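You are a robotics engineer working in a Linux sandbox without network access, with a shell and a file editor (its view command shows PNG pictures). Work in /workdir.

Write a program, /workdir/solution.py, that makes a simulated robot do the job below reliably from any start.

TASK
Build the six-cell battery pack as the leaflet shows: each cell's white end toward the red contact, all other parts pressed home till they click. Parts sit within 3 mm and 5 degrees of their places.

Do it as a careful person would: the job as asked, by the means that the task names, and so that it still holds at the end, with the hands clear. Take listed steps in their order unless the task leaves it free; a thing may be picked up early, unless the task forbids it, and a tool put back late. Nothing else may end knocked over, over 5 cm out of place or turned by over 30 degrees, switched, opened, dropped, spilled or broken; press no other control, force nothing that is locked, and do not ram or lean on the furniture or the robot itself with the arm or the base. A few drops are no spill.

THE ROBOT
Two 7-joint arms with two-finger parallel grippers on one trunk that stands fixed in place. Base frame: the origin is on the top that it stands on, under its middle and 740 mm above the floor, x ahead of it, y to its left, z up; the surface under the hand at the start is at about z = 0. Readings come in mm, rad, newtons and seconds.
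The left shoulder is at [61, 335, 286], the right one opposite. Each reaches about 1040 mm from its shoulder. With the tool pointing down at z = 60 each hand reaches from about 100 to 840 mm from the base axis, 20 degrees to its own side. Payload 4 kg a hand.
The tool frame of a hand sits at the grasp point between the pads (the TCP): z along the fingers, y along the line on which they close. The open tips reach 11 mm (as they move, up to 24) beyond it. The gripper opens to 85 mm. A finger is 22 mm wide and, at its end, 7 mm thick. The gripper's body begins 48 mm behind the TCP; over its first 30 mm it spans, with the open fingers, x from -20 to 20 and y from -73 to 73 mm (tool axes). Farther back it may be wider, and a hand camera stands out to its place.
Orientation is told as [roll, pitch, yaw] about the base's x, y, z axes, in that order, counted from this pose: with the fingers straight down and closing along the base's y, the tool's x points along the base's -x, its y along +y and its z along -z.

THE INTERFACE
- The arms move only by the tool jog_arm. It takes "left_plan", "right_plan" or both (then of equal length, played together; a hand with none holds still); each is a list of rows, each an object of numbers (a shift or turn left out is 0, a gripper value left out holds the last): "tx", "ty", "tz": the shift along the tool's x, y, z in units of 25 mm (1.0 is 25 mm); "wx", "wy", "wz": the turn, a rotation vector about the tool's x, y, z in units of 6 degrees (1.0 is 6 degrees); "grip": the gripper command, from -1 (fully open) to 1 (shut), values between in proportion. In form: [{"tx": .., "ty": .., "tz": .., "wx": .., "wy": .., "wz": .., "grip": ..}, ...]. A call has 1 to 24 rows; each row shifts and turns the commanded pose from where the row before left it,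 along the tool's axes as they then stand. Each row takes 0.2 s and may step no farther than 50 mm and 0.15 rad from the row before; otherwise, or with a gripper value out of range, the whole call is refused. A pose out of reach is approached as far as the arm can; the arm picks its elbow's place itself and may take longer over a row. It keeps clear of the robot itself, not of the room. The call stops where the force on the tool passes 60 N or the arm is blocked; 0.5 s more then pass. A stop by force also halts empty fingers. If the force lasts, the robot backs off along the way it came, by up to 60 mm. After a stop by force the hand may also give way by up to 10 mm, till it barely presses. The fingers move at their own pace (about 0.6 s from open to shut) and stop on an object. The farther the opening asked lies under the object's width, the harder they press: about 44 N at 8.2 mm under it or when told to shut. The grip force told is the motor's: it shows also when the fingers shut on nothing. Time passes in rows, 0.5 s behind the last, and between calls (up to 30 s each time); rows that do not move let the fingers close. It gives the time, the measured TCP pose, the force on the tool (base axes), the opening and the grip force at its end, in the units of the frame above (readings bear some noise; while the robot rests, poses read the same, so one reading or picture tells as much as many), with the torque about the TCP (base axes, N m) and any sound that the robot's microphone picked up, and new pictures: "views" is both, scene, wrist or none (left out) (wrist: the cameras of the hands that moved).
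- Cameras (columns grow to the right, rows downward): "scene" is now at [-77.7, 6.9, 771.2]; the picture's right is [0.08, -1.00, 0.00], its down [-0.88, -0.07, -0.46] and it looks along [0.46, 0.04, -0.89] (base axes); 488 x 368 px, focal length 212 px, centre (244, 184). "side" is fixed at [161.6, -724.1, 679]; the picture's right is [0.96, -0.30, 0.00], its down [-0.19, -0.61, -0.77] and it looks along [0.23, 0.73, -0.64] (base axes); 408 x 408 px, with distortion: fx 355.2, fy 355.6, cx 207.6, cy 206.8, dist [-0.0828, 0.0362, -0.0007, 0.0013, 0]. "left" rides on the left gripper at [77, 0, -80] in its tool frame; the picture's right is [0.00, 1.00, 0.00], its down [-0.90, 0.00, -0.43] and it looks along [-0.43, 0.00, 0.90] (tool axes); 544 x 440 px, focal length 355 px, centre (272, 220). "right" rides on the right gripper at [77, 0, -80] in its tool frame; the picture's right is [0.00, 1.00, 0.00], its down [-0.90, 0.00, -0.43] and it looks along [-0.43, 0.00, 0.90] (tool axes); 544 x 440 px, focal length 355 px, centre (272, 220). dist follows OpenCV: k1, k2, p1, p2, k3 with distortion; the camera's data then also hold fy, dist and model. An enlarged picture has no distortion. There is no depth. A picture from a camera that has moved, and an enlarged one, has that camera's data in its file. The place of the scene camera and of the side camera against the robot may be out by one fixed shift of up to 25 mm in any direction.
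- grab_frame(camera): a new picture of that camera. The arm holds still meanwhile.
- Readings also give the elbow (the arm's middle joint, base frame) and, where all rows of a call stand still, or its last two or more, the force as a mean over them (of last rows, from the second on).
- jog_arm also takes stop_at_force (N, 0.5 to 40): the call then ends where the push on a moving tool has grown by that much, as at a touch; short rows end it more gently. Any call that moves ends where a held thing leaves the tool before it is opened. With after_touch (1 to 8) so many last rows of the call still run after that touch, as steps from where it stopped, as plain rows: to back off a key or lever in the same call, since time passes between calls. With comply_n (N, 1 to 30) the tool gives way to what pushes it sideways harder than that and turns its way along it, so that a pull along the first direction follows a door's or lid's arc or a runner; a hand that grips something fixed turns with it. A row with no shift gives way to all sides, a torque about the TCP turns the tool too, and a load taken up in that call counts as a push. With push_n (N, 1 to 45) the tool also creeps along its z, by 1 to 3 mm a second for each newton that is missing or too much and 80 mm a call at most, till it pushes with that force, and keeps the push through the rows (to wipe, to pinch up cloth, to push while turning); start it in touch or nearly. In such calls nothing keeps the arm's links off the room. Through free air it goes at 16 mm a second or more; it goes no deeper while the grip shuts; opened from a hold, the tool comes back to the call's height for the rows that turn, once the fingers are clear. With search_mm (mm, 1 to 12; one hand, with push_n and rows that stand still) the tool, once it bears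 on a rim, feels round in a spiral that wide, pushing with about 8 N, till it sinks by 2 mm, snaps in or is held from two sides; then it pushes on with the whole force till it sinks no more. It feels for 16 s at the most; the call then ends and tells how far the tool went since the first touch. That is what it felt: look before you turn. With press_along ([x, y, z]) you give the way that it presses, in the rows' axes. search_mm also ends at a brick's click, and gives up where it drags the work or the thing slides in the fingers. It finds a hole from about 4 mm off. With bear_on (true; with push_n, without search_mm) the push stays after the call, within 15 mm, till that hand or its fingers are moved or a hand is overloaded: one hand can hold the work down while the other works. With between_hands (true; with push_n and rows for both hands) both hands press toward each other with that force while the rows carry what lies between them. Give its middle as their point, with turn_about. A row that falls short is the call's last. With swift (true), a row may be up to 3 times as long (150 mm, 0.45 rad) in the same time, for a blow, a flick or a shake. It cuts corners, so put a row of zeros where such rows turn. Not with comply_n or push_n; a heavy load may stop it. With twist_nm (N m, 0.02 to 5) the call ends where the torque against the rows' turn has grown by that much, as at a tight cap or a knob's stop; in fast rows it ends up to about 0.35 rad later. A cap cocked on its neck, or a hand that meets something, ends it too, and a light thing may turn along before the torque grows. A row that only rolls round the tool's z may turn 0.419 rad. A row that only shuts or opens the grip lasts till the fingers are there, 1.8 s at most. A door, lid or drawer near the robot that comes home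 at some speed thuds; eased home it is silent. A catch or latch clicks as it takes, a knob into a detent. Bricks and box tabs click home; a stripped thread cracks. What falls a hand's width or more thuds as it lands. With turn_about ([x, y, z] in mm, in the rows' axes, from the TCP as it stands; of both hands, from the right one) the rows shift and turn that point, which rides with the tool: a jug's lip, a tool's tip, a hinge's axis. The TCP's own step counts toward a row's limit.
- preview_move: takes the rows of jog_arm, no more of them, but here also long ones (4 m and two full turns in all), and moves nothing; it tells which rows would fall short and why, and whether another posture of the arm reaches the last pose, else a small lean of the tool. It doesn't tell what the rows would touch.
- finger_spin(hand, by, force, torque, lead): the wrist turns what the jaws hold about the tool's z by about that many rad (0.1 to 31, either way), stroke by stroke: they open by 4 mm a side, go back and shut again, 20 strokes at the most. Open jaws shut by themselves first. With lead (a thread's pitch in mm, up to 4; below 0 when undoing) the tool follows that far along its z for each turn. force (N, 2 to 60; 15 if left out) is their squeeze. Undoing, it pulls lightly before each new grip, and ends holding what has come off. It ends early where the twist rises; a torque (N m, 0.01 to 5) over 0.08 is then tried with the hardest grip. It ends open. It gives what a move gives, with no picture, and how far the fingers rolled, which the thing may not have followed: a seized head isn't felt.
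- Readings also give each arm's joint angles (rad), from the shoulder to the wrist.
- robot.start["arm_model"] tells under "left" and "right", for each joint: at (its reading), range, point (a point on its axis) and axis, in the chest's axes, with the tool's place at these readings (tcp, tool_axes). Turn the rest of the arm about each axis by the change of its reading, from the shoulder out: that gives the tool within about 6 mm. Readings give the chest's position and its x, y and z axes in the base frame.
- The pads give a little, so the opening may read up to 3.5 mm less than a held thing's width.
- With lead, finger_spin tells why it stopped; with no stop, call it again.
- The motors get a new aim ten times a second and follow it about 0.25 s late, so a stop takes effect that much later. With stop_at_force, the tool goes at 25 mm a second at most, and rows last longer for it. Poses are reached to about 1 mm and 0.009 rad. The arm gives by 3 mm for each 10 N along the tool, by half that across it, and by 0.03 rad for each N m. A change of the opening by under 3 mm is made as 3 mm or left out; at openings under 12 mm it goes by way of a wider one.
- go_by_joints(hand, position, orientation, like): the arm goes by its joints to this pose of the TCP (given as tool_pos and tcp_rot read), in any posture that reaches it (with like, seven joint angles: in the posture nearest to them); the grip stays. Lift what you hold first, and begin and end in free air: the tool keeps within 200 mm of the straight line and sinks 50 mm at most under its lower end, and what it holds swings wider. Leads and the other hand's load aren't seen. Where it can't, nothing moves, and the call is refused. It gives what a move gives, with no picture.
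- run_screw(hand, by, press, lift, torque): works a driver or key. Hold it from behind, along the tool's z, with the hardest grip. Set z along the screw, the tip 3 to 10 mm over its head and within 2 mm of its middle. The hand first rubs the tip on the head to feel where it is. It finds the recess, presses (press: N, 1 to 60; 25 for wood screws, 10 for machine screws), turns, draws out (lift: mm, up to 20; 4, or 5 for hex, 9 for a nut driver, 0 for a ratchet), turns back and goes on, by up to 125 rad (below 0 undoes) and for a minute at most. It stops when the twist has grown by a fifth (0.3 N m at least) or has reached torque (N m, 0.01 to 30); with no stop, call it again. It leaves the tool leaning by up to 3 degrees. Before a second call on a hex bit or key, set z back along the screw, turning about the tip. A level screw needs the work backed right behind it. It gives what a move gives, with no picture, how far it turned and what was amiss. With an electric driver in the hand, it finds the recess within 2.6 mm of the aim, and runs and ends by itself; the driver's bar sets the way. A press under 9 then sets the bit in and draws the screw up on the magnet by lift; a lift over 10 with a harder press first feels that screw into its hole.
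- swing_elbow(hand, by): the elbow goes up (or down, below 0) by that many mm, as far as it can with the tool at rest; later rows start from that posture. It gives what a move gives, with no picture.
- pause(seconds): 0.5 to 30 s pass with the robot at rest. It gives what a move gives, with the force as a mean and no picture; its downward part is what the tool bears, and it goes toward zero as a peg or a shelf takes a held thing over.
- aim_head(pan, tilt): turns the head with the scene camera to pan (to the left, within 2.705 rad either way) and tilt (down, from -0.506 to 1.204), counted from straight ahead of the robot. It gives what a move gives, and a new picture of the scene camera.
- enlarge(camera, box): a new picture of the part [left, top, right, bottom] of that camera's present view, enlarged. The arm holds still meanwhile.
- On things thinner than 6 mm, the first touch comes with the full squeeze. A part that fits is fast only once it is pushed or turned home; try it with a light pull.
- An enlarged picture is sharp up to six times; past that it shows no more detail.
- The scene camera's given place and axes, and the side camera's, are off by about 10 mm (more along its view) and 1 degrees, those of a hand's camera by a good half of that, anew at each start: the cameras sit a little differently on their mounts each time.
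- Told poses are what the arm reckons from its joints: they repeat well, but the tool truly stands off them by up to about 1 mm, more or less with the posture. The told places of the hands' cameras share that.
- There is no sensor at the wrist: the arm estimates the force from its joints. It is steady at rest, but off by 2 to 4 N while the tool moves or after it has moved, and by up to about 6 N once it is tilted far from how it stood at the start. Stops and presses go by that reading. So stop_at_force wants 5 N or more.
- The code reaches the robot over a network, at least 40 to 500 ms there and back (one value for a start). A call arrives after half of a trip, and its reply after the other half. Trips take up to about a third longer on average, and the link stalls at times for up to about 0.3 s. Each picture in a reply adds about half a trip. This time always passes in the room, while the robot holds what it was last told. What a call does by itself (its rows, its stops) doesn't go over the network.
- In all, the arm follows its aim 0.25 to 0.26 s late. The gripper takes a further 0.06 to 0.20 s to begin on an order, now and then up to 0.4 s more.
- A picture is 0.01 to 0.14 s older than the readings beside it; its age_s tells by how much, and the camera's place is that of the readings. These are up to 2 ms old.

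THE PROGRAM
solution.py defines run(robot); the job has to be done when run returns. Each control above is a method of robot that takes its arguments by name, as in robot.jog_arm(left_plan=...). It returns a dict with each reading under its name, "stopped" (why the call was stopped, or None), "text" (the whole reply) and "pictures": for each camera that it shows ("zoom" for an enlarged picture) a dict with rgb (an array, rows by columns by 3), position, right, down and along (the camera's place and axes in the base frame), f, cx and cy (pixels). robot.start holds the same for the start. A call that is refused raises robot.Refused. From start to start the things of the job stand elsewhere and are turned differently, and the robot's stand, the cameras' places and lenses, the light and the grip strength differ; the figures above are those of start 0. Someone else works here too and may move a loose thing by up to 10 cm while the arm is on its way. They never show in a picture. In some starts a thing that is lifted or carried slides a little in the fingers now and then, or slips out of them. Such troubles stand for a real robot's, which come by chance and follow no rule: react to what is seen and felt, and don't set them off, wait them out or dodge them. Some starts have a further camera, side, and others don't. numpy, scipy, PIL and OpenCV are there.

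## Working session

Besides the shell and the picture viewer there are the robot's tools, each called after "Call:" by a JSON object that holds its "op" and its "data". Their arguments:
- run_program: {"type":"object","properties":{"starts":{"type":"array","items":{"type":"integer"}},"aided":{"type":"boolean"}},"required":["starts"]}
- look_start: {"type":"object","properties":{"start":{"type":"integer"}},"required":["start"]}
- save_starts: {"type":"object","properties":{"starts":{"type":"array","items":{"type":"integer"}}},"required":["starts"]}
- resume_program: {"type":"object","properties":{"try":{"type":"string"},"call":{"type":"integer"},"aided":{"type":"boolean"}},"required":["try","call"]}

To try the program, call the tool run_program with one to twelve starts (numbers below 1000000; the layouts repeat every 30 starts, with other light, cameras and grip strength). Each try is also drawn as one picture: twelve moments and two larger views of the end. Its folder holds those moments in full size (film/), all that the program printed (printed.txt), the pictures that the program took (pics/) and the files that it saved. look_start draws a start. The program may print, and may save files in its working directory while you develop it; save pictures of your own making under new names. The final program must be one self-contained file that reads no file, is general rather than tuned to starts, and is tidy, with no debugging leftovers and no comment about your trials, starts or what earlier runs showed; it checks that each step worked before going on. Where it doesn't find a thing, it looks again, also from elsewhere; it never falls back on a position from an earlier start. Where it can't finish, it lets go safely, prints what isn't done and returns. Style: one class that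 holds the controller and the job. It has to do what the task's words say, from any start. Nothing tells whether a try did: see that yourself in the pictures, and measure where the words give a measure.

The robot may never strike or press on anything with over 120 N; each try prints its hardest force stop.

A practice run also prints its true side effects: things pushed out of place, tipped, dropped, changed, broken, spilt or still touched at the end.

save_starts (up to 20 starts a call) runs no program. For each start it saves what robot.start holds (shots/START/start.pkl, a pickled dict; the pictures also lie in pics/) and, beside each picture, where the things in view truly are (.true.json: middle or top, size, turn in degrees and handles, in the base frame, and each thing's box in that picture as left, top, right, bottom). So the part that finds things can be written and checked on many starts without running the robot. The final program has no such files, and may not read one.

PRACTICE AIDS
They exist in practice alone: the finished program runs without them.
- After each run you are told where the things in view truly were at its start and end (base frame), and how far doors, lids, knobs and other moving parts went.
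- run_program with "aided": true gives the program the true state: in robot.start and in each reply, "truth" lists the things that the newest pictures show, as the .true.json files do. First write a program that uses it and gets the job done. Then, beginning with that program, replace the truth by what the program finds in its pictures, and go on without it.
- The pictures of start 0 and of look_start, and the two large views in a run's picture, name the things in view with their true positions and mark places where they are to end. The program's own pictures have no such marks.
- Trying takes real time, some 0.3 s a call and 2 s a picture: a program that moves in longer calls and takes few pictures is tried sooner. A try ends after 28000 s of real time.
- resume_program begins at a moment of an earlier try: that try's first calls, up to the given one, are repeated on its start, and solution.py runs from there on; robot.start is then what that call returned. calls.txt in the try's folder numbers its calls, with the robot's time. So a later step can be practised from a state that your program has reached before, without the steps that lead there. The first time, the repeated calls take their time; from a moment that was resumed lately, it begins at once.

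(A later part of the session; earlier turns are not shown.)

View /workdir/v/a.png

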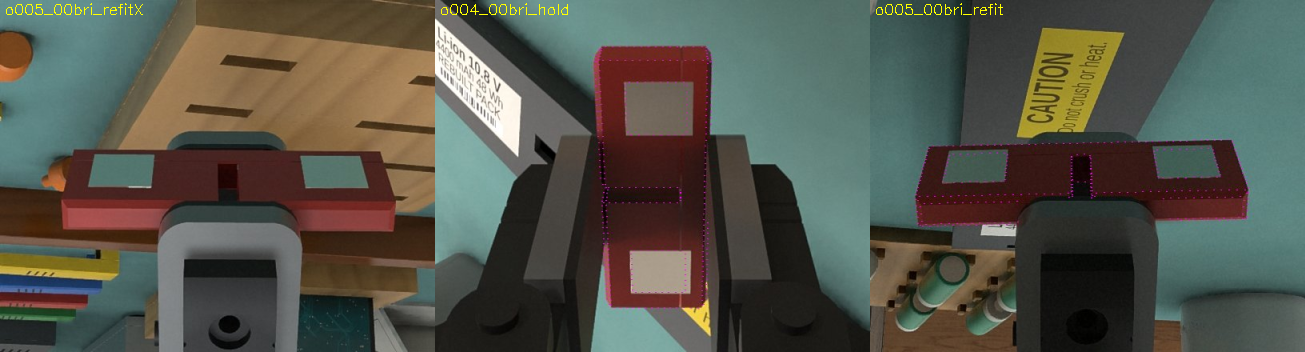

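View /workdir/v/b.png

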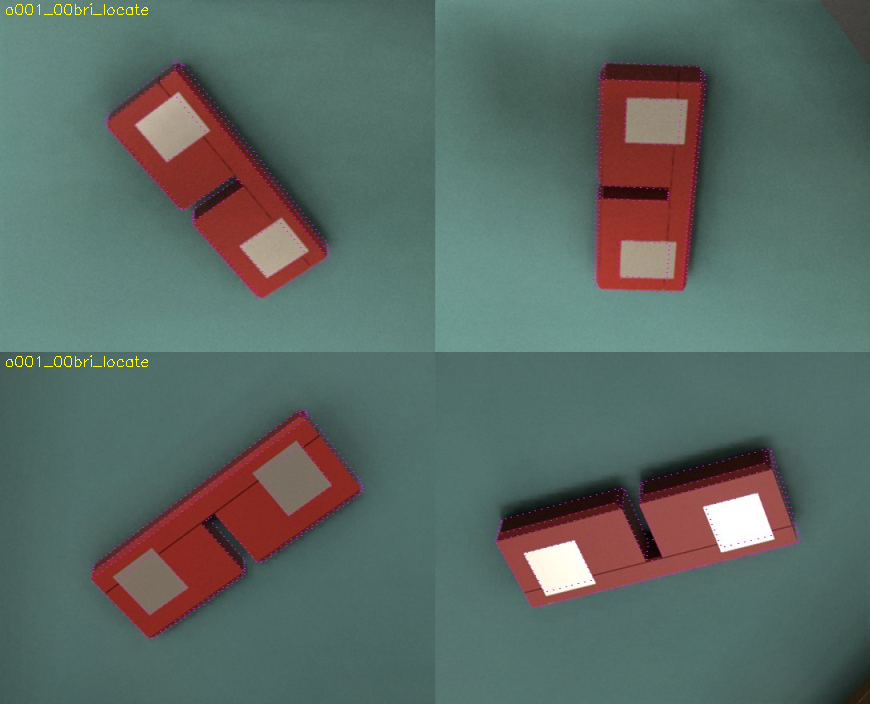

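```bash
cd /workdir && wc -l src/*.py devtail.py && cat src/a_geo.py src/b_things.py
```

```text
  236 src/a_geo.py
  194 src/b_things.py
  154 src/c_see.py
  233 src/c_tint.py
   58 src/d_arm.py
  120 src/e_plan.py
  726 src/f_job.py
  101 devtail.py
 1822 total
import functools
import itertools
from types import SimpleNamespace

import cv2
import numpy as np
from scipy.spatial import ConvexHull
from scipy.spatial.transform import Rotation

X, Y, Z = np.eye(3)
HANDS = ("left", "right")
OTHER = {"left": "right", "right": "left"}


class Record(SimpleNamespace):
    """A bundle of named values, equal only to itself."""
    __eq__, __ne__, __hash__ = object.__eq__, object.__ne__, object.__hash__


class Mishap(Exception):
    """A step did not go as planned."""


# --------------------------------------------------------------------------
# Poses: 4 x 4 matrices, millimetres and radians
# --------------------------------------------------------------------------

def unit(v):
    return v / np.maximum(np.linalg.norm(v, axis=-1, keepdims=True), 1e-12)


def frame(axes=None, origin=(0, 0, 0)):
    pose = np.eye(4)
    pose[:3, :3] = np.eye(3) if axes is None else axes
    pose[:3, 3] = origin
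    return pose


def shift(*v):
    return frame(None, np.ravel(v))


def turn(vector, about=(0, 0, 0)):
    axes = cv2.Rodrigues(np.array(vector, float))[0]
    return frame(axes, about - axes @ about)


def spin(axis, degrees, about=(0, 0, 0)):
    return turn(axis * np.radians(degrees), about)


def stack(vectors, shifts):
    """Poses from rotation vectors and shifts."""
    poses = np.tile(np.eye(4), (len(vectors), 1, 1))
    poses[:, :3, :3], poses[:, :3, 3] = Rotation.from_rotvec(vectors).as_matrix(), shifts
    return poses


def inv(pose):
    return np.linalg.inv(pose)


def apply(pose, points):
    """Points in the outer frame; a stack of poses gives a stack of point sets."""
    points = np.asarray(points, float)
    if pose.ndim == 2:
        return points @ pose[:3, :3].T + pose[:3, 3]
    return points @ np.swapaxes(pose[..., :3, :3], -1, -2) + pose[..., None, :3, 3]


def rotvec(axes):
    return Rotation.from_matrix(axes[..., :3, :3]).as_rotvec()


def apart(a, b):
    """Distance (mm) and angle (degrees) between two poses."""
    return np.linalg.norm(a[:3, 3] - b[:3, 3]), np.degrees(np.linalg.norm(rotvec(inv(a) @ b)))


def swing(a, b):
    """Rotation vector of the least turn that takes direction a to direction b."""
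    axis = np.cross(a, b)
    return unit(axis) * np.arctan2(np.linalg.norm(axis), a @ b)


def tool(origin, closing, approach):
    """Tool pose with its fingers along `approach`, closing along `closing`."""
    z = unit(np.array(approach, float))
    y = unit(closing - z * (z @ closing))
    return frame(np.column_stack([np.cross(y, z), y, z]), origin)


def tilt(poses):
    """Degrees by which tools are off pointing straight down."""
    return np.degrees(np.arccos(np.clip(-poses[..., 2, 2], -1, 1)))


def behind(poses, distance):
    return poses @ shift(0, 0, -distance)


def above(poses, height):
    return shift(0, 0, height) @ poses


def grid(*ranges):
    return np.array(list(itertools.product(*ranges)), float)


def downward(origin, yaw=0.0, pitch=0.0):
    return shift(origin) @ spin(Z, yaw) @ spin(Y, 180 + pitch)


# --------------------------------------------------------------------------
# Shapes: unions of convex solids, with samples along their edges
# --------------------------------------------------------------------------

def block(xs, ys, zs, top=0.0, bottom=0.0):
    """Corners of a box; `top` and `bottom` are the chamfers of these faces."""
    (x0, x1), (y0, y1), (z0, z1) = sorted(xs), sorted(ys), sorted(zs)
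    layers = ((z0, bottom), (z0 + bottom, 0), (z1 - top, 0), (z1, top))
    return np.unique([(x, y, z) for z, c in layers
                      for x in (x0 + c, x1 - c) for y in (y0 + c, y1 - c)], axis=0).astype(float)


def pm(half, middle=0.0):
    return middle - half, middle + half


def lathe(profile, sides=32):
    angles = np.arange(sides) * 2 * np.pi / sides
    return np.array([(r * np.cos(a), r * np.sin(a), z) for r, z in profile for a in angles])


def mirrored(solids, *axes):
    for axis in axes:
        solids = solids + [s * (1 - 2 * axis) for s in solids]
    return solids


def depth_in(planes, points):
    return -(points @ planes[:, :3].T + planes[:, 3]).max(axis=-1)


def hull_edges(corners, hull, step):
    """Samples along the edges of a convex piece: place, direction and the normals of both faces."""
    normals, rows = hull.equations[:, :3], []
    for i, (simplex, neighbours) in enumerate(zip(hull.simplices, hull.neighbors)):
        for k, j in enumerate(neighbours):
            a, b = corners[np.delete(simplex, k)]
            length = np.linalg.norm(b - a)
            if j > i and normals[i] @ normals[j] < 0.9999 and length > 0.3:
                count = max(1, round(length / step))
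                rows += [(a + (b - a) * (m + 0.5) / count, (b - a) / length, normals[i], normals[j])
                         for m in range(count)]
    return np.array(rows)


def hull_skin(pieces, hulls, count):
    """Points spread evenly over the pieces (so is every leading run of them), their normals and owners."""
    facets = np.vstack([piece[hull.simplices] for piece, hull in zip(pieces, hulls)])
    owner = np.repeat(np.arange(len(hulls)), [len(hull.simplices) for hull in hulls])
    sides = facets[:, 1:] - facets[:, :1]
    area = np.cumsum(np.linalg.norm(np.cross(sides[:, 0], sides[:, 1]), axis=1)) / 2
    spread = (0.5 + np.arange(count)[:, None] / 1.22074408460576 ** np.arange(1, 4)) % 1
    facet = np.searchsorted(area, spread[:, 0] * area[-1])
    weights = np.sqrt(spread[:, 1:2]) * np.column_stack([spread[:, 2], 1 - spread[:, 2]])
    at = facets[facet, 0] + np.sum(weights[..., None] * sides[facet], axis=1)
    return at, np.vstack([hull.equations[:, :3] for hull in hulls])[facet], owner[facet], area[-1] / count


def ball_round(piece):
    return piece.mean(axis=0), np.linalg.norm(piece - piece.mean(axis=0), axis=1).max()


def planes_of(hull):
    return np.unique(hull.equations.round(6), axis=0)


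def shape(step, solids, marks=None):
    """`solids` and `marks` map paints to convex pieces; marks are thin prints that hide nothing."""
    painted = [(paint, piece) for group in (solids, marks or {}) for paint in group for piece in group[paint]]
    paints, pieces = zip(*painted)
    solids = pieces[:sum(map(len, solids.values()))]
    hulls = [ConvexHull(piece) for piece in pieces]
    planes = list(map(planes_of, hulls))
    edges = [hull_edges(piece, hull, step) for piece, hull in zip(pieces, hulls)]
    owner = np.repeat(np.arange(len(edges)), list(map(len, edges)))
    at, along, first, second = np.vstack(edges).transpose(1, 0, 2)
    keep = np.ones(len(at), bool)
    for k, solid in enumerate(planes[:len(solids)]):
        def depth(a, b, solid=solid):
            return depth_in(solid, at + 0.15 * (a * first + b * second))
        seam = ((depth(1, -1) > 0) | (depth(-1, 1) > 0)) & (depth(1, 1) <= 0)
        flush = (depth(1, 0) > -0.01) | (depth(0, 1) > -0.01)
        keep &= (owner == k) | ~((seam & flush) | (depth(0, 0) > 0.03))
    spots, normals, owners, patch = hull_skin(pieces, hulls, 4000)
    bare = np.all([(owners == k) | (depth_in(piece, spots + 0.03 * normals) < 0) for k, piece in enumerate(planes)], 0)
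    corners = np.vstack(solids)
    corners = corners[ConvexHull(corners).vertices]
    middle = (corners.min(axis=0) + corners.max(axis=0)) / 2
    return Record(solids=solids, planes=planes[:len(solids)], painted=painted, corners=corners, middle=middle,
                  radius=np.linalg.norm(corners - middle, axis=1).max(), balls=list(map(ball_round, solids)),
                  skin=at[::len(at) // 150 + 1], give=0.0,
                  at=at[keep], along=along[keep], first=first[keep], second=second[keep],
                  spots=spots[bare], normals=normals[bare], paints=np.array(paints)[owners[bare]], area=patch * bare.sum())


def bulk(solids):
    """A shape that only stands in the way."""
    return Record(solids=solids, planes=[planes_of(ConvexHull(s)) for s in solids], balls=list(map(ball_round, solids)))


def moved(form, pose):
    """The edges and solids of a shape in an outer frame."""
    axes = pose[:3, :3].T
    return Record(at=apply(pose, form.at), along=form.along @ axes, first=form.first @ axes, second=form.second @ axes,
                  planes=[planes @ inv(pose) for planes in form.planes], middle=apply(pose, form.middle),
                  balls=[(apply(pose, middle), radius) for middle, radius in form.balls])


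def screened(thing, pose, points, eye):
    """Which points the thing hides from the eye."""
    points, eye = apply(inv(pose), points), apply(inv(pose), eye)
    rays = unit(points - eye)
    hidden = np.zeros(len(points), bool)
    for planes, (middle, radius) in zip(thing.planes, thing.balls):
        near = np.flatnonzero(~hidden & (np.sum((middle - eye) ** 2) - (rays @ (middle - eye)) ** 2 < radius ** 2))
        if len(near):
            a = points[near] @ planes[:, :3].T + planes[:, 3] + 0.05
            b = planes[:, :3] @ eye + planes[:, 3] + 0.05
            cross = a / np.where(a == b, 1e-9, a - b)
            enter = np.where(a > 0, np.where(b > 0, 2, cross), 0).max(axis=1)
            leave = np.where((a <= 0) & (b > 0), cross, 1).min(axis=1)
            hidden[near] = enter < leave
    return hidden


# --------------------------------------------------------------------------
# The things of the job, each in its own frame
# --------------------------------------------------------------------------

UNSEEN, MAT, WOOD, ORANGE, RED, BLUE, YELLOW, GREEN, PCB, WHITE, GREY, BLACK, METAL, PAPER, TAKEN = range(15)


def tray_shape():
    """Tray in its wooden jig: x toward the red end, z from the bench."""
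    def wall(outer, inner, ends, foot, top):
        rim = inner + np.sign(outer - inner)
        return np.array([(u, v, z) for v in ends for u, z in
                         ((outer, foot), (outer, top), (rim, top), (inner, top - 1), (inner, foot))], float)
    swap, flip = [1, 0, 2], np.array([-1, 1, 1])
    ribs = [block(xs, pm(1.5, 6.3), (13, 21), top=1) for xs in ((20, 32.8), (39.2, 52), (92, 104.8))]
    stops = mirrored([block((111.1, 113.6), (13, 24), (13, 21), top=1)], Y)
    socket = mirrored([wall(12.3, 9.9, pm(3.45, 119.5), 13, 19)[:, swap]], Y) + [
        wall(125.3, 122.95, pm(12.3), 13, 19), wall(113.7, 116.05, pm(12.3), 13, 19)]
    end = [wall(140, 137, pm(27), 10, 22), lathe([(5.5, 13), (5.5, 32.2)], 24) + 131 * X]
    tray = [block(pm(139), pm(29), (10, 13))] + mirrored([wall(30, 27, pm(140), 10, 22)[:, swap]], Y)
    jig = mirrored([block((116.5, 140), (30.5, 40.5), (10, 17)), block((140.5, 150.5), (6.5, 40.5), (10, 17))], X, Y)
    return shape(2.5, {GREY: tray + mirrored(end, X) + mirrored(ribs, X, Y),
                       WOOD: jig + [block(pm(155), pm(46), (0, 10))], RED: stops, YELLOW: socket,
                       BLUE: [s * flip for s in stops], WHITE: [s * flip for s in socket]},
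                 {BLACK: mirrored([lathe([(2.8, 32.2), (2.8, 32.26)], 24) + 131 * X], X)})


def bridge_shape(paint):
    wings = mirrored([block(pm(2.7), (1.6, 26.2), (-4.5, 9.5), top=0.8)], Y)
    return shape(1.2, {paint: wings + [block(pm(2.7), pm(26.2), (-9.5, -4.5), bottom=0.8)]},
                 {METAL: mirrored([block(pm(2.76), (12.4, 22.4), (-5.5, 4.5))], Y)})


def cell_shape():
    body, band = (lathe(profile)[:, [2, 0, 1]] for profile in
                  ([(8.3, -32.5), (9.1, -31.7), (9.1, 22.5)], [(9.1, 22.5), (9.1, 31.7), (8.3, 32.5)]))
    return shape(1.5, {GREEN: [body], WHITE: [band]})


def lid_shape():
    def label(x, length, width):
        return block(pm(length, x), pm(width), (13, 13.06))
    return shape(2.5, {GREY: [block(pm(140), pm(30), (0, 13))]},
                 {WHITE: [label(-68, 42, 17)], YELLOW: [label(68, 42, 11)],
                  METAL: [label(0, 14.9, 4.9), label(-131, 2.9, 2.9), label(131, 2.9, 2.9)]})


def rack_shape():
    cradles = [block(pm(5, x), pm(1.5, y + side), (8, 13))
               for x in (-70, -22, 22, 70) for y in (-48, 0, 48) for side in (-10.5, 10.5)]
    return shape(4.0, {WOOD: [block(pm(90), pm(68), (0, 8))] + cradles})


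def leaflet_shape():
    """A card tent, known by the foot of its front and the mat round it."""
    def across(section):
        return np.array([(x, y, z) for x in pm(210) for y, z in section], float)
    apron = [block(pm(250), (-122, -97), (0, 0.1))] + mirrored([block((211, 250), (-97, -50), (0, 0.1))], X)
    form = shape(8.0, {UNSEEN: [across([(-96.5, 0), (96.5, 0), (0, 265)])]},
                 {PAPER: [across([(-96.6, 0), (-96.4, 0), (-67.5, 80)])], MAT: apron})
    shown = form.paints != UNSEEN
    form.spots, form.normals, form.paints = form.spots[shown], form.normals[shown], form.paints[shown]
    form.middle, form.area = np.array([0, -93.0, 10]), form.area * shown.mean()
    return form


UPRIGHT = [np.eye(4)]
LYING = [spin(Y, 90), spin(Y, -90)]
HALF_TURN = [np.eye(4), spin(Z, 180)]


def pinch(closing, xs, ys, zs, enough):
    """Two opposite faces of a box that the pads may take; `enough` mm2 of them make a firm hold."""
    low, high = np.array([xs, ys, zs], float).T
    return Record(closing=closing, middle=(low + high) / 2, size=high - low, width=(high - low) @ closing, enough=enough)


def kind(name, form, paint, rests=UPRIGHT, heights=(0,), guises=UPRIGHT, axis=None, pinches=(), tops=(), clicks=True):
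    """`rests` are the ways it may lie and `heights` the levels it may lie on. `guises` are turns that leave it
    looking much the same, `axis` is that of a round thing, and `tops` are the places to press it home by."""
    return Record(name=name, shape=form, paint=paint, rests=rests, heights=heights, guises=guises, axis=axis,
                  pinches=pinches, tops=tops, clicks=clicks)


def bridge_kind(name, paint):
    box = pm(2.7), pm(26.2), pm(9.5)
    return kind(name, bridge_shape(paint), paint, LYING, guises=[np.eye(4), spin(X, 180)], tops=[9.5 * Z],
                pinches=[pinch(X, *box, 170), pinch(Y, *box, 70), pinch(Z, *box, 110)])


def fuse_kind(name, paint):
    box = pm(3), pm(9.5), pm(9.5)
    return kind(name, shape(0.8, {paint: [block(*box, 0.8, 0.8)]}), paint, LYING, guises=[np.eye(4), spin(X, 90)],
                tops=[9.5 * Z], pinches=[pinch(X, *box, 150), pinch(Y, *box, 60), pinch(Z, *box, 60)])


def board_kind():
    sheet, connector = (pm(1.1), pm(110), (0, 13)), (pm(4), pm(14), (8, 25))
    return kind("board", shape(2.0, {PCB: [block(*sheet)], BLACK: [block(*connector)]}), PCB, LYING + UPRIGHT, (0, 8.5),
                guises=[np.eye(4), spin(Y, 180, 6.5 * Z)], tops=[25 * Z],
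                pinches=[pinch(X, *connector, 200), pinch(Y, *connector, 70), pinch(Z, *sheet, 90)])


def pin_kind():
    head, shaft = lathe([(6.5, 0), (6.5, 7.2), (5.7, 8)]), lathe([(1.5, -12), (2.5, -11), (2.5, 0)], 24)
    return kind("pin", shape(0.7, {ORANGE: [head, shaft]}), ORANGE, LYING[:1], axis=Z, tops=[8 * Z],
                guises=[np.eye(4), spin(X, 180, -2 * Z)],
                pinches=[pinch(Y, pm(2.5), pm(6.5), (0, 7.2), 32), pinch(X, pm(6.5), pm(2.5), (0, 7.2), 32),
                         pinch(Y, pm(3), pm(2.5), (-11, 0), 45)])


TRAY = kind("tray", tray_shape(), GREY, guises=HALF_TURN)
BLOCK = kind("contact block", shape(4.0, {WOOD: [block(pm(80), pm(68), (0, 16))]}), WOOD)
HOLDER = kind("board holder", shape(4.0, {WOOD: [block(pm(120), pm(18), (0, 12))]}), WOOD)
RACK = kind("cell rack", rack_shape(), WOOD)
RAIL = kind("rail", shape(6.0, {ORANGE: [block(pm(272), pm(7.5), (0, 18))]}), ORANGE)
LEAFLET = kind("leaflet", leaflet_shape(), WHITE)
TRUNK = kind("trunk", shape(20.0, {UNSEEN: [lathe([(47, 0), (47, 22)], 12), block(pm(24), pm(24), (0, 740))] + [
    lathe([(49, 0), (49, 340)], 12) + (60, y, 0) for y in (330, -330)]}), UNSEEN)

RED_BRIDGE, BLUE_BRIDGE = bridge_kind("red bridge", RED), bridge_kind("blue bridge", BLUE)
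WHITE_BRIDGE = bridge_kind("white bridge", WHITE)
FUSE, SWITCH = fuse_kind("yellow fuse", YELLOW), fuse_kind("thermal switch", WHITE)
BOARD, PIN = board_kind(), pin_kind()
CELL = kind("cell", cell_shape(), GREEN, UPRIGHT, (8,), HALF_TURN, X, [pinch(Y, pm(31), pm(9.1), pm(3.2), 125)],
            [9.1 * Z], clicks=False)
LID = kind("lid", lid_shape(), GREY, guises=HALF_TURN, pinches=[pinch(Y, pm(140), pm(30), (0, 13), 220)],
           tops=[(x, 0, 13) for x in (40, -100, 100)])


def leaflet_steps():
    """The leaflet's steps in order: a kind of part, and the equally good poses it may have in the tray."""
    def step(sort, place, turns=(0, 180)):
        return sort, np.array([shift(place) @ spin(Z, angle) for angle in turns])
    return [step(RED_BRIDGE, (108, 0, 22.5)), step(BLUE_BRIDGE, (-108, 0, 22.5)),
            *[step(WHITE_BRIDGE, (x, 0, 22.5)) for x in (36, -36)],
            *[step(CELL, (x, y, 22.1), [0]) for y in (17.4, -17.4) for x in (72, 0, -72)],
            step(BOARD, (0, 0, 18), (90, 270)),
            step(SWITCH, (-119.5, 0, 22.5)), step(FUSE, (119.5, 0, 22.5)),
            step(LID, (0, 0, 22), [0]),
            *[step(PIN, (x, 0, 35), range(0, 360, 30)) for x in (131, -131)]]


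# --------------------------------------------------------------------------
# The hand, in its tool frame
# --------------------------------------------------------------------------

def tip_reach(opening):
    """How far the finger tips stand beyond the TCP: they ride on 57.5 mm links."""
    return np.sqrt(57.5 ** 2 - (opening / 2 - 5.7) ** 2) - 33.0


@functools.lru_cache(None)
def pads_shape(opening):
    tip = tip_reach(opening)
    outline = [(side * (6 + 5 * np.cos(a)), tip - 5 + 5 * np.sin(a))
               for side in (1, -1) for a in np.linspace(0, np.pi / 2, 7)] + [(11, tip - 37.5), (-11, tip - 37.5)]
    layers = [np.array([(x, opening / 2 + y, z) for x, z in outline for y in ys]) for ys in ((-0.3, 1.15), (1.16, 6.1))]
    return shape(1.0, {GREY: mirrored(layers[:1], Y)}, {GREY: mirrored(layers[1:], Y)})


def finger_pieces(opening):
    """Pad, the link behind it and the linkage above, for both fingers."""
    half, tip = opening / 2, tip_reach(opening)

    def piece(width, outline):
        return np.array([(x, y, z) for x in pm(width) for y, z in outline], float)
    wide = max(64, half + 31)
    return mirrored([
        block(pm(11), (half, half + 7), (tip - 37.5, tip)),
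        piece(7.5, [(half + 7, tip - 5), (half + 13.5, tip - 6), (half + 31, tip - 48), (half + 7, tip - 48)]),
        piece(20, [(half + 1, tip - 39), (half + 14, tip - 39), (half + 31, tip - 47), (wide, -62), (wide, -100),
                   (0, -100), (0, -66)])], Y)


@functools.lru_cache(None)
def hand_shape(opening):
    """Fingers, body, wrist and camera; `give` is the extra room wanted at each point of the skin."""
    camera = np.array([(x, y, z) for x, z in ((89, -74), (65, -85), (100, -98), (76, -109)) for y in pm(46)], float)
    bracket = np.array([(x, y, z) for x, z in ((95, -98), (70, -95), (30, -140), (45, -165)) for y in pm(18)], float)
    form = bulk(finger_pieces(opening) + [lathe([(39, -155), (39, -92), (24, -66)], 8),
                                          lathe([(49, -355), (49, -155)], 8), camera, bracket])
    steps = (4, 4, 8, 8, 18, 18, 30, 35, 18, 35)
    form.skin = np.vstack([np.vstack([piece, hull_edges(piece, ConvexHull(piece), step)[:, 0]])
                           for piece, step in zip(form.solids, steps)])
    form.give = np.interp(form.skin[:, 2], (-250, -70, -10), (15, 4, 0))
    return form


@functools.lru_cache(None)
def fingers_shape(opening):
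    return bulk(finger_pieces(opening))
```

```bash
cd /workdir && cat src/c_see.py src/d_arm.py
```

```text
# --------------------------------------------------------------------------
# Seeing: pictures, and shapes fitted to their edges
# --------------------------------------------------------------------------

MOUNT = frame(np.array([[0, 1, 0], [-0.9028, 0, -0.4301], [-0.4301, 0, 0.9028]]).T, (77.0, 0, -80.5))


def make_view(picture, correction=np.eye(4)):
    u, _, v = np.linalg.svd(np.column_stack([picture[k] for k in ("right", "down", "along")]))
    return Record(pose=frame(u @ v, picture["position"]) @ correction, f=picture["f"], rgb=picture["rgb"],
                  centre=np.array([picture["cx"], picture["cy"]]) - 0.5, size=np.array(picture["rgb"].shape[1::-1]),
                  screens=[], cache={})


def project(view, points):
    local = apply(inv(view.pose), points)
    return local[..., :2] / np.maximum(local[..., 2:], 1.0) * view.f + view.centre


def on_level(view, pixels, height):
    """Where the rays through these pixels meet a level plane."""
    flat = (np.asarray(pixels) - view.centre) / view.f
    rays = np.concatenate([flat, np.ones_like(flat[..., :1])], axis=-1) @ view.pose[:3, :3].T
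    return view.pose[:3, 3] + rays * (height - view.pose[2, 3]) / np.minimum(rays[..., 2:], -1e-3)


def in_picture(view, pixels, margin=3):
    return np.all((pixels >= margin) & (pixels <= view.size - 1 - margin), axis=-1)


def sample(image, pixels):
    pixels = np.asarray(pixels, np.float32)
    return cv2.remap(image, pixels[..., 0], pixels[..., 1], cv2.INTER_LINEAR, borderMode=cv2.BORDER_REPLICATE)


def smoothed(view, blur):
    """The picture on a scale on which the grain is alike in light and dark."""
    blur = round(2 ** (round(2 * np.log2(blur)) / 2), 2)
    if blur not in view.cache:
        view.cache[blur] = cv2.GaussianBlur(16 * np.sqrt(view.rgb.astype(np.float32) + 8), (0, 0), blur)
    return view.cache[blur]


def visible_edges(thing, pose, view, screens=()):
    """Indices of the edge samples of a thing that a view should show."""
    eye = view.pose[:3, 3]
    to_eye = apply(inv(pose), eye) - thing.at
    first, second = (np.sum(n * to_eye, axis=1) > 0 for n in (thing.first, thing.second))
    sharp = np.sum(thing.first * thing.second, axis=1) < 0.9
    points = apply(pose, thing.at)
    index = np.flatnonzero(((first != second) | (first & sharp)) & in_picture(view, project(view, points)))
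    for screen in ((thing, pose), *screens, *view.screens):
        index = index[~screened(*screen, points[index], eye)]
    return index


def edge_normals(view, points, along):
    pixels = project(view, points)
    tangent = unit(project(view, points + 0.1 * along) - pixels)
    return pixels, np.stack([tangent[..., 1], -tangent[..., 0]], axis=-1)


def find_edges(view, pixels, normals, reach):
    """Offset along each normal to the likeliest picture edge within reach (pixels), and its contrast."""
    step = max(0.5, reach / 12)
    offsets = np.arange(-np.ceil(reach / step) - 2, np.ceil(reach / step) + 2.5) * step
    image = smoothed(view, max(0.7, step))
    line = pixels[:, None] + offsets[:, None] * normals[:, None]
    side = 1.5 * max(1.0, step) * normals[:, None, ::-1] * (1, -1)
    profile = sum(sample(image, line + k * side) for k in (-1, 0, 1)) / 3
    slope = np.linalg.norm(profile[:, 2:] - profile[:, :-2], axis=2) * max(1.0, 0.5 / step + 0.5) / 2
    middle = slope[:, 1:-1]
    peaks = (middle >= slope[:, 2:]) & (middle > slope[:, :-2]) & (middle > 1.5)
    merit = peaks * np.sqrt(middle) * np.exp(-0.5 * (offsets[2:-2] / (0.6 * reach)) ** 2)
    best, rows = merit.argmax(axis=1), np.arange(len(pixels))
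    a, b, c = (slope[rows, best + k] for k in range(3))
    offset = offsets[2:-2][best] + step * np.clip(0.5 * (a - c) / np.minimum(a - 2 * b + c, -1e-6), -1, 1)
    return offset, b * peaks[rows, best]


def fit(thing, pose, views, reaches, slack=(10, 10, 10, 0.5, 0.5, 0.5), screens=(), basis=np.eye(3)):
    """Move a shape onto the edges in the views, searching as far as `reaches` says (mm) in turn.

    `slack` is how far the pose is expected to be out: along and about the axes of `basis`.
    Gives the pose and the share of the shape's edges that the pictures bear out."""
    things = thing if isinstance(thing, list) else [thing] * len(views)
    total, borne, seen = np.zeros(6), 0.0, 0
    stiffness = np.diag(1 / np.square(np.array(slack, float)))
    pivot = things[0].middle
    for number, reach in enumerate(reaches):
        middle = apply(pose, pivot)
        if number % 2 == 0:
            indices = [visible_edges(t, pose, v, screens) for t, v in zip(things, views)]
        rows, borne, seen = [], 0.0, 0
        for one, view, index in zip(things, views, indices):
            if len(index) < 3:
                continue
            points = apply(pose, one.at[index])
            pixels, normals = edge_normals(view, points, one.along[index] @ pose[:3, :3].T)
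            scale = view.f / apply(inv(view.pose), points)[:, 2]
            wide = max(reach * np.median(scale), 1.5)
            offset, contrast = find_edges(view, pixels, normals, wide)
            across = np.column_stack([normals, -np.sum(normals * (pixels - view.centre), axis=1) / view.f])
            across = across @ view.pose[:3, :3].T * scale[:, None]
            jacobian = np.hstack([across @ basis, np.cross(points - middle, across) @ basis])
            trust = np.minimum(contrast / 5, 1)
            rows.append(np.column_stack([jacobian, offset, trust, np.full(len(index), wide)]))
            borne += np.sum(np.minimum(contrast / 3, 1) * (np.abs(offset) < np.maximum(0.25 * scale, 0.9)))
            seen += len(index)
        if not rows:
            return pose, 0.0
        rows = np.vstack(rows)
        jacobian, offset, trust, wide = rows[:, :6], rows[:, 6], rows[:, 7], rows[:, 8]
        change = np.zeros(6)
        for tight in (0.6, 0.4, 0.3):
            weight = trust / (1 + ((offset - jacobian @ change) / (tight * wide)) ** 2) / np.maximum(wide, 2) ** 2
            weighted = jacobian * weight[:, None]
            change = np.linalg.solve(weighted.T @ jacobian + stiffness, weighted.T @ offset - stiffness @ total)
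        total += change
        pose = shift(basis @ change[:3]) @ turn(basis @ change[3:], middle) @ pose
    return pose, borne / max(seen, 1)


def edge_maps(view, blur):
    """Contrast across each of eight directions, levelled so that faint edges count too."""
    key = ("edges", blur)
    if key not in view.cache:
        image = smoothed(view, blur)
        gx, gy = (cv2.Sobel(image, cv2.CV_32F, *order) * (blur / 8) for order in ((1, 0), (0, 1)))
        xx, yy, xy = (np.sum(a * b, axis=2) for a, b in ((gx, gx), (gy, gy), (gx, gy)))
        strength, angle = np.sqrt(xx + yy), 0.5 * np.arctan2(2 * xy, xx - yy)
        level = strength / (strength + 4)
        view.cache[key] = np.stack([level * np.cos(angle - k * np.pi / 8) ** 8 for k in range(8)])
    return view.cache[key]


def edge_score(view, points, along, blur):
    """Mean contrast under each of a stack of edge sample sets."""
    pixels, normals = edge_normals(view, points, along)
    sector = np.round(np.arctan2(normals[..., 1], normals[..., 0]) * 8 / np.pi).astype(int) % 8
    spot = np.clip(pixels.round().astype(int), 0, view.size - 1)
    return np.mean(edge_maps(view, blur)[sector, spot[..., 1], spot[..., 0]] * in_picture(view, pixels), axis=-1)


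def find_pads(view, pads):
    """Rough pose of the finger pads in a view whose frame is the tool's."""
    index = visible_edges(pads, np.eye(4), view)[::4]
    offsets = grid(*[np.arange(-n, n + 1, step) for n, step in ((14, 1.4), (14, 1.4), (30, 3))]) @ MOUNT[:3, :3].T
    scores = edge_score(view, pads.at[index] + offsets[:, None], pads.along[index], 2.0)
    fits = [fit(pads, shift(offsets[k]), [view], (1.2, 0.8, 0.5, 0.4), (5, 5, 5, 0.01, 0.01, 0.01))
            for k in np.argsort(-scores)[:5]]
    return max(fits, key=lambda found: found[1])


# --------------------------------------------------------------------------
# The arms: a plain model with the elbow up, and paths as rows for jog_arm
# --------------------------------------------------------------------------

SHOULDER = {"left": np.array([60.0, 330.0, 286.0]), "right": np.array([60.0, -330.0, 286.0])}
UPPER_ARM, FOREARM, WRIST_TO_TCP = 420.8, 314.4, 309.5


def posture(hand, poses):
    """Span from shoulder to wrist, bend and roll of the wrist, and the places of elbow and wrist."""
    wrist = poses[..., :3, 3] - WRIST_TO_TCP * poses[..., :3, 2]
    line = wrist - SHOULDER[hand]
    span = np.linalg.norm(line, axis=-1)
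    out = unit(line * (1, 1, 0))
    rise = np.arcsin(line[..., 2] / span) + np.arccos(
        np.clip((UPPER_ARM ** 2 + span ** 2 - FOREARM ** 2) / (2 * UPPER_ARM * span), -1, 1))
    elbow = SHOULDER[hand] + UPPER_ARM * (np.cos(rise)[..., None] * out + np.sin(rise)[..., None] * Z)
    local = np.einsum("...ij,...i->...j", poses[..., :3, :3], unit(wrist - elbow))
    roll = np.arctan2(-local[..., 1], local[..., 0]) * (1 if hand == "left" else -1)
    return Record(span=span, bend=np.arccos(np.clip(local[..., 2], -1, 1)), roll=roll, elbow=elbow, wrist=wrist)


def glide(start, goal, windings=0, stride=45.0, sweep=0.14, count=1):
    """Poses along a straight line, the tool leaning over the short way and rolling about its own z."""
    lean = swing(start[:3, 2], goal[:3, 2])
    rest = inv(turn(lean) @ start) @ goal
    roll = np.arctan2(rest[1, 0], rest[0, 0]) + 2 * np.pi * windings
    way = goal[:3, 3] - start[:3, 3]
    count = int(np.ceil(max(np.linalg.norm(way) / stride, np.hypot(np.linalg.norm(lean), roll) / sweep, count)))
    shares = np.arange(1, count + 1)[:, None] / count
    poses = stack(shares * lean, 0 * shares) @ start @ stack(shares * roll * Z, 0 * shares)
    poses[:, :3, 3] = start[:3, 3] + shares * way
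    return list(poses)


def detour(start, goal, level, bulge, windings):
    """A path that rises to a level, bulges sideways on its way, and rests at its corners."""
    first, last = (above(pose, max(level - pose[2, 3], 0)) for pose in (start, goal))
    longest = np.linalg.norm(last[:3, 3] - first[:3, 3]) + np.pi * np.linalg.norm(bulge)
    path = glide(first, last, windings, count=max(longest / 45, 1))
    path = [shift(bulge * np.sin(np.pi * (k + 1) / len(path))) @ pose for k, pose in enumerate(path)]
    return ((glide(start, first) + [first] if level > start[2, 3] else []) + path
            + ([last] + glide(last, goal) if level > goal[2, 3] else []))


def as_rows(start, poses):
    rows = []
    for a, b in zip([start, *poses], poses):
        step = inv(a) @ b
        values = np.r_[step[:3, 3] / 25, np.degrees(rotvec(step)) / 6]
        rows.append(dict(zip(("tx", "ty", "tz", "wx", "wy", "wz"), map(float, values))))
    return rows


def grip_value(opening):
    return float(np.clip(1 - opening / 42.6, -1, 1))
```

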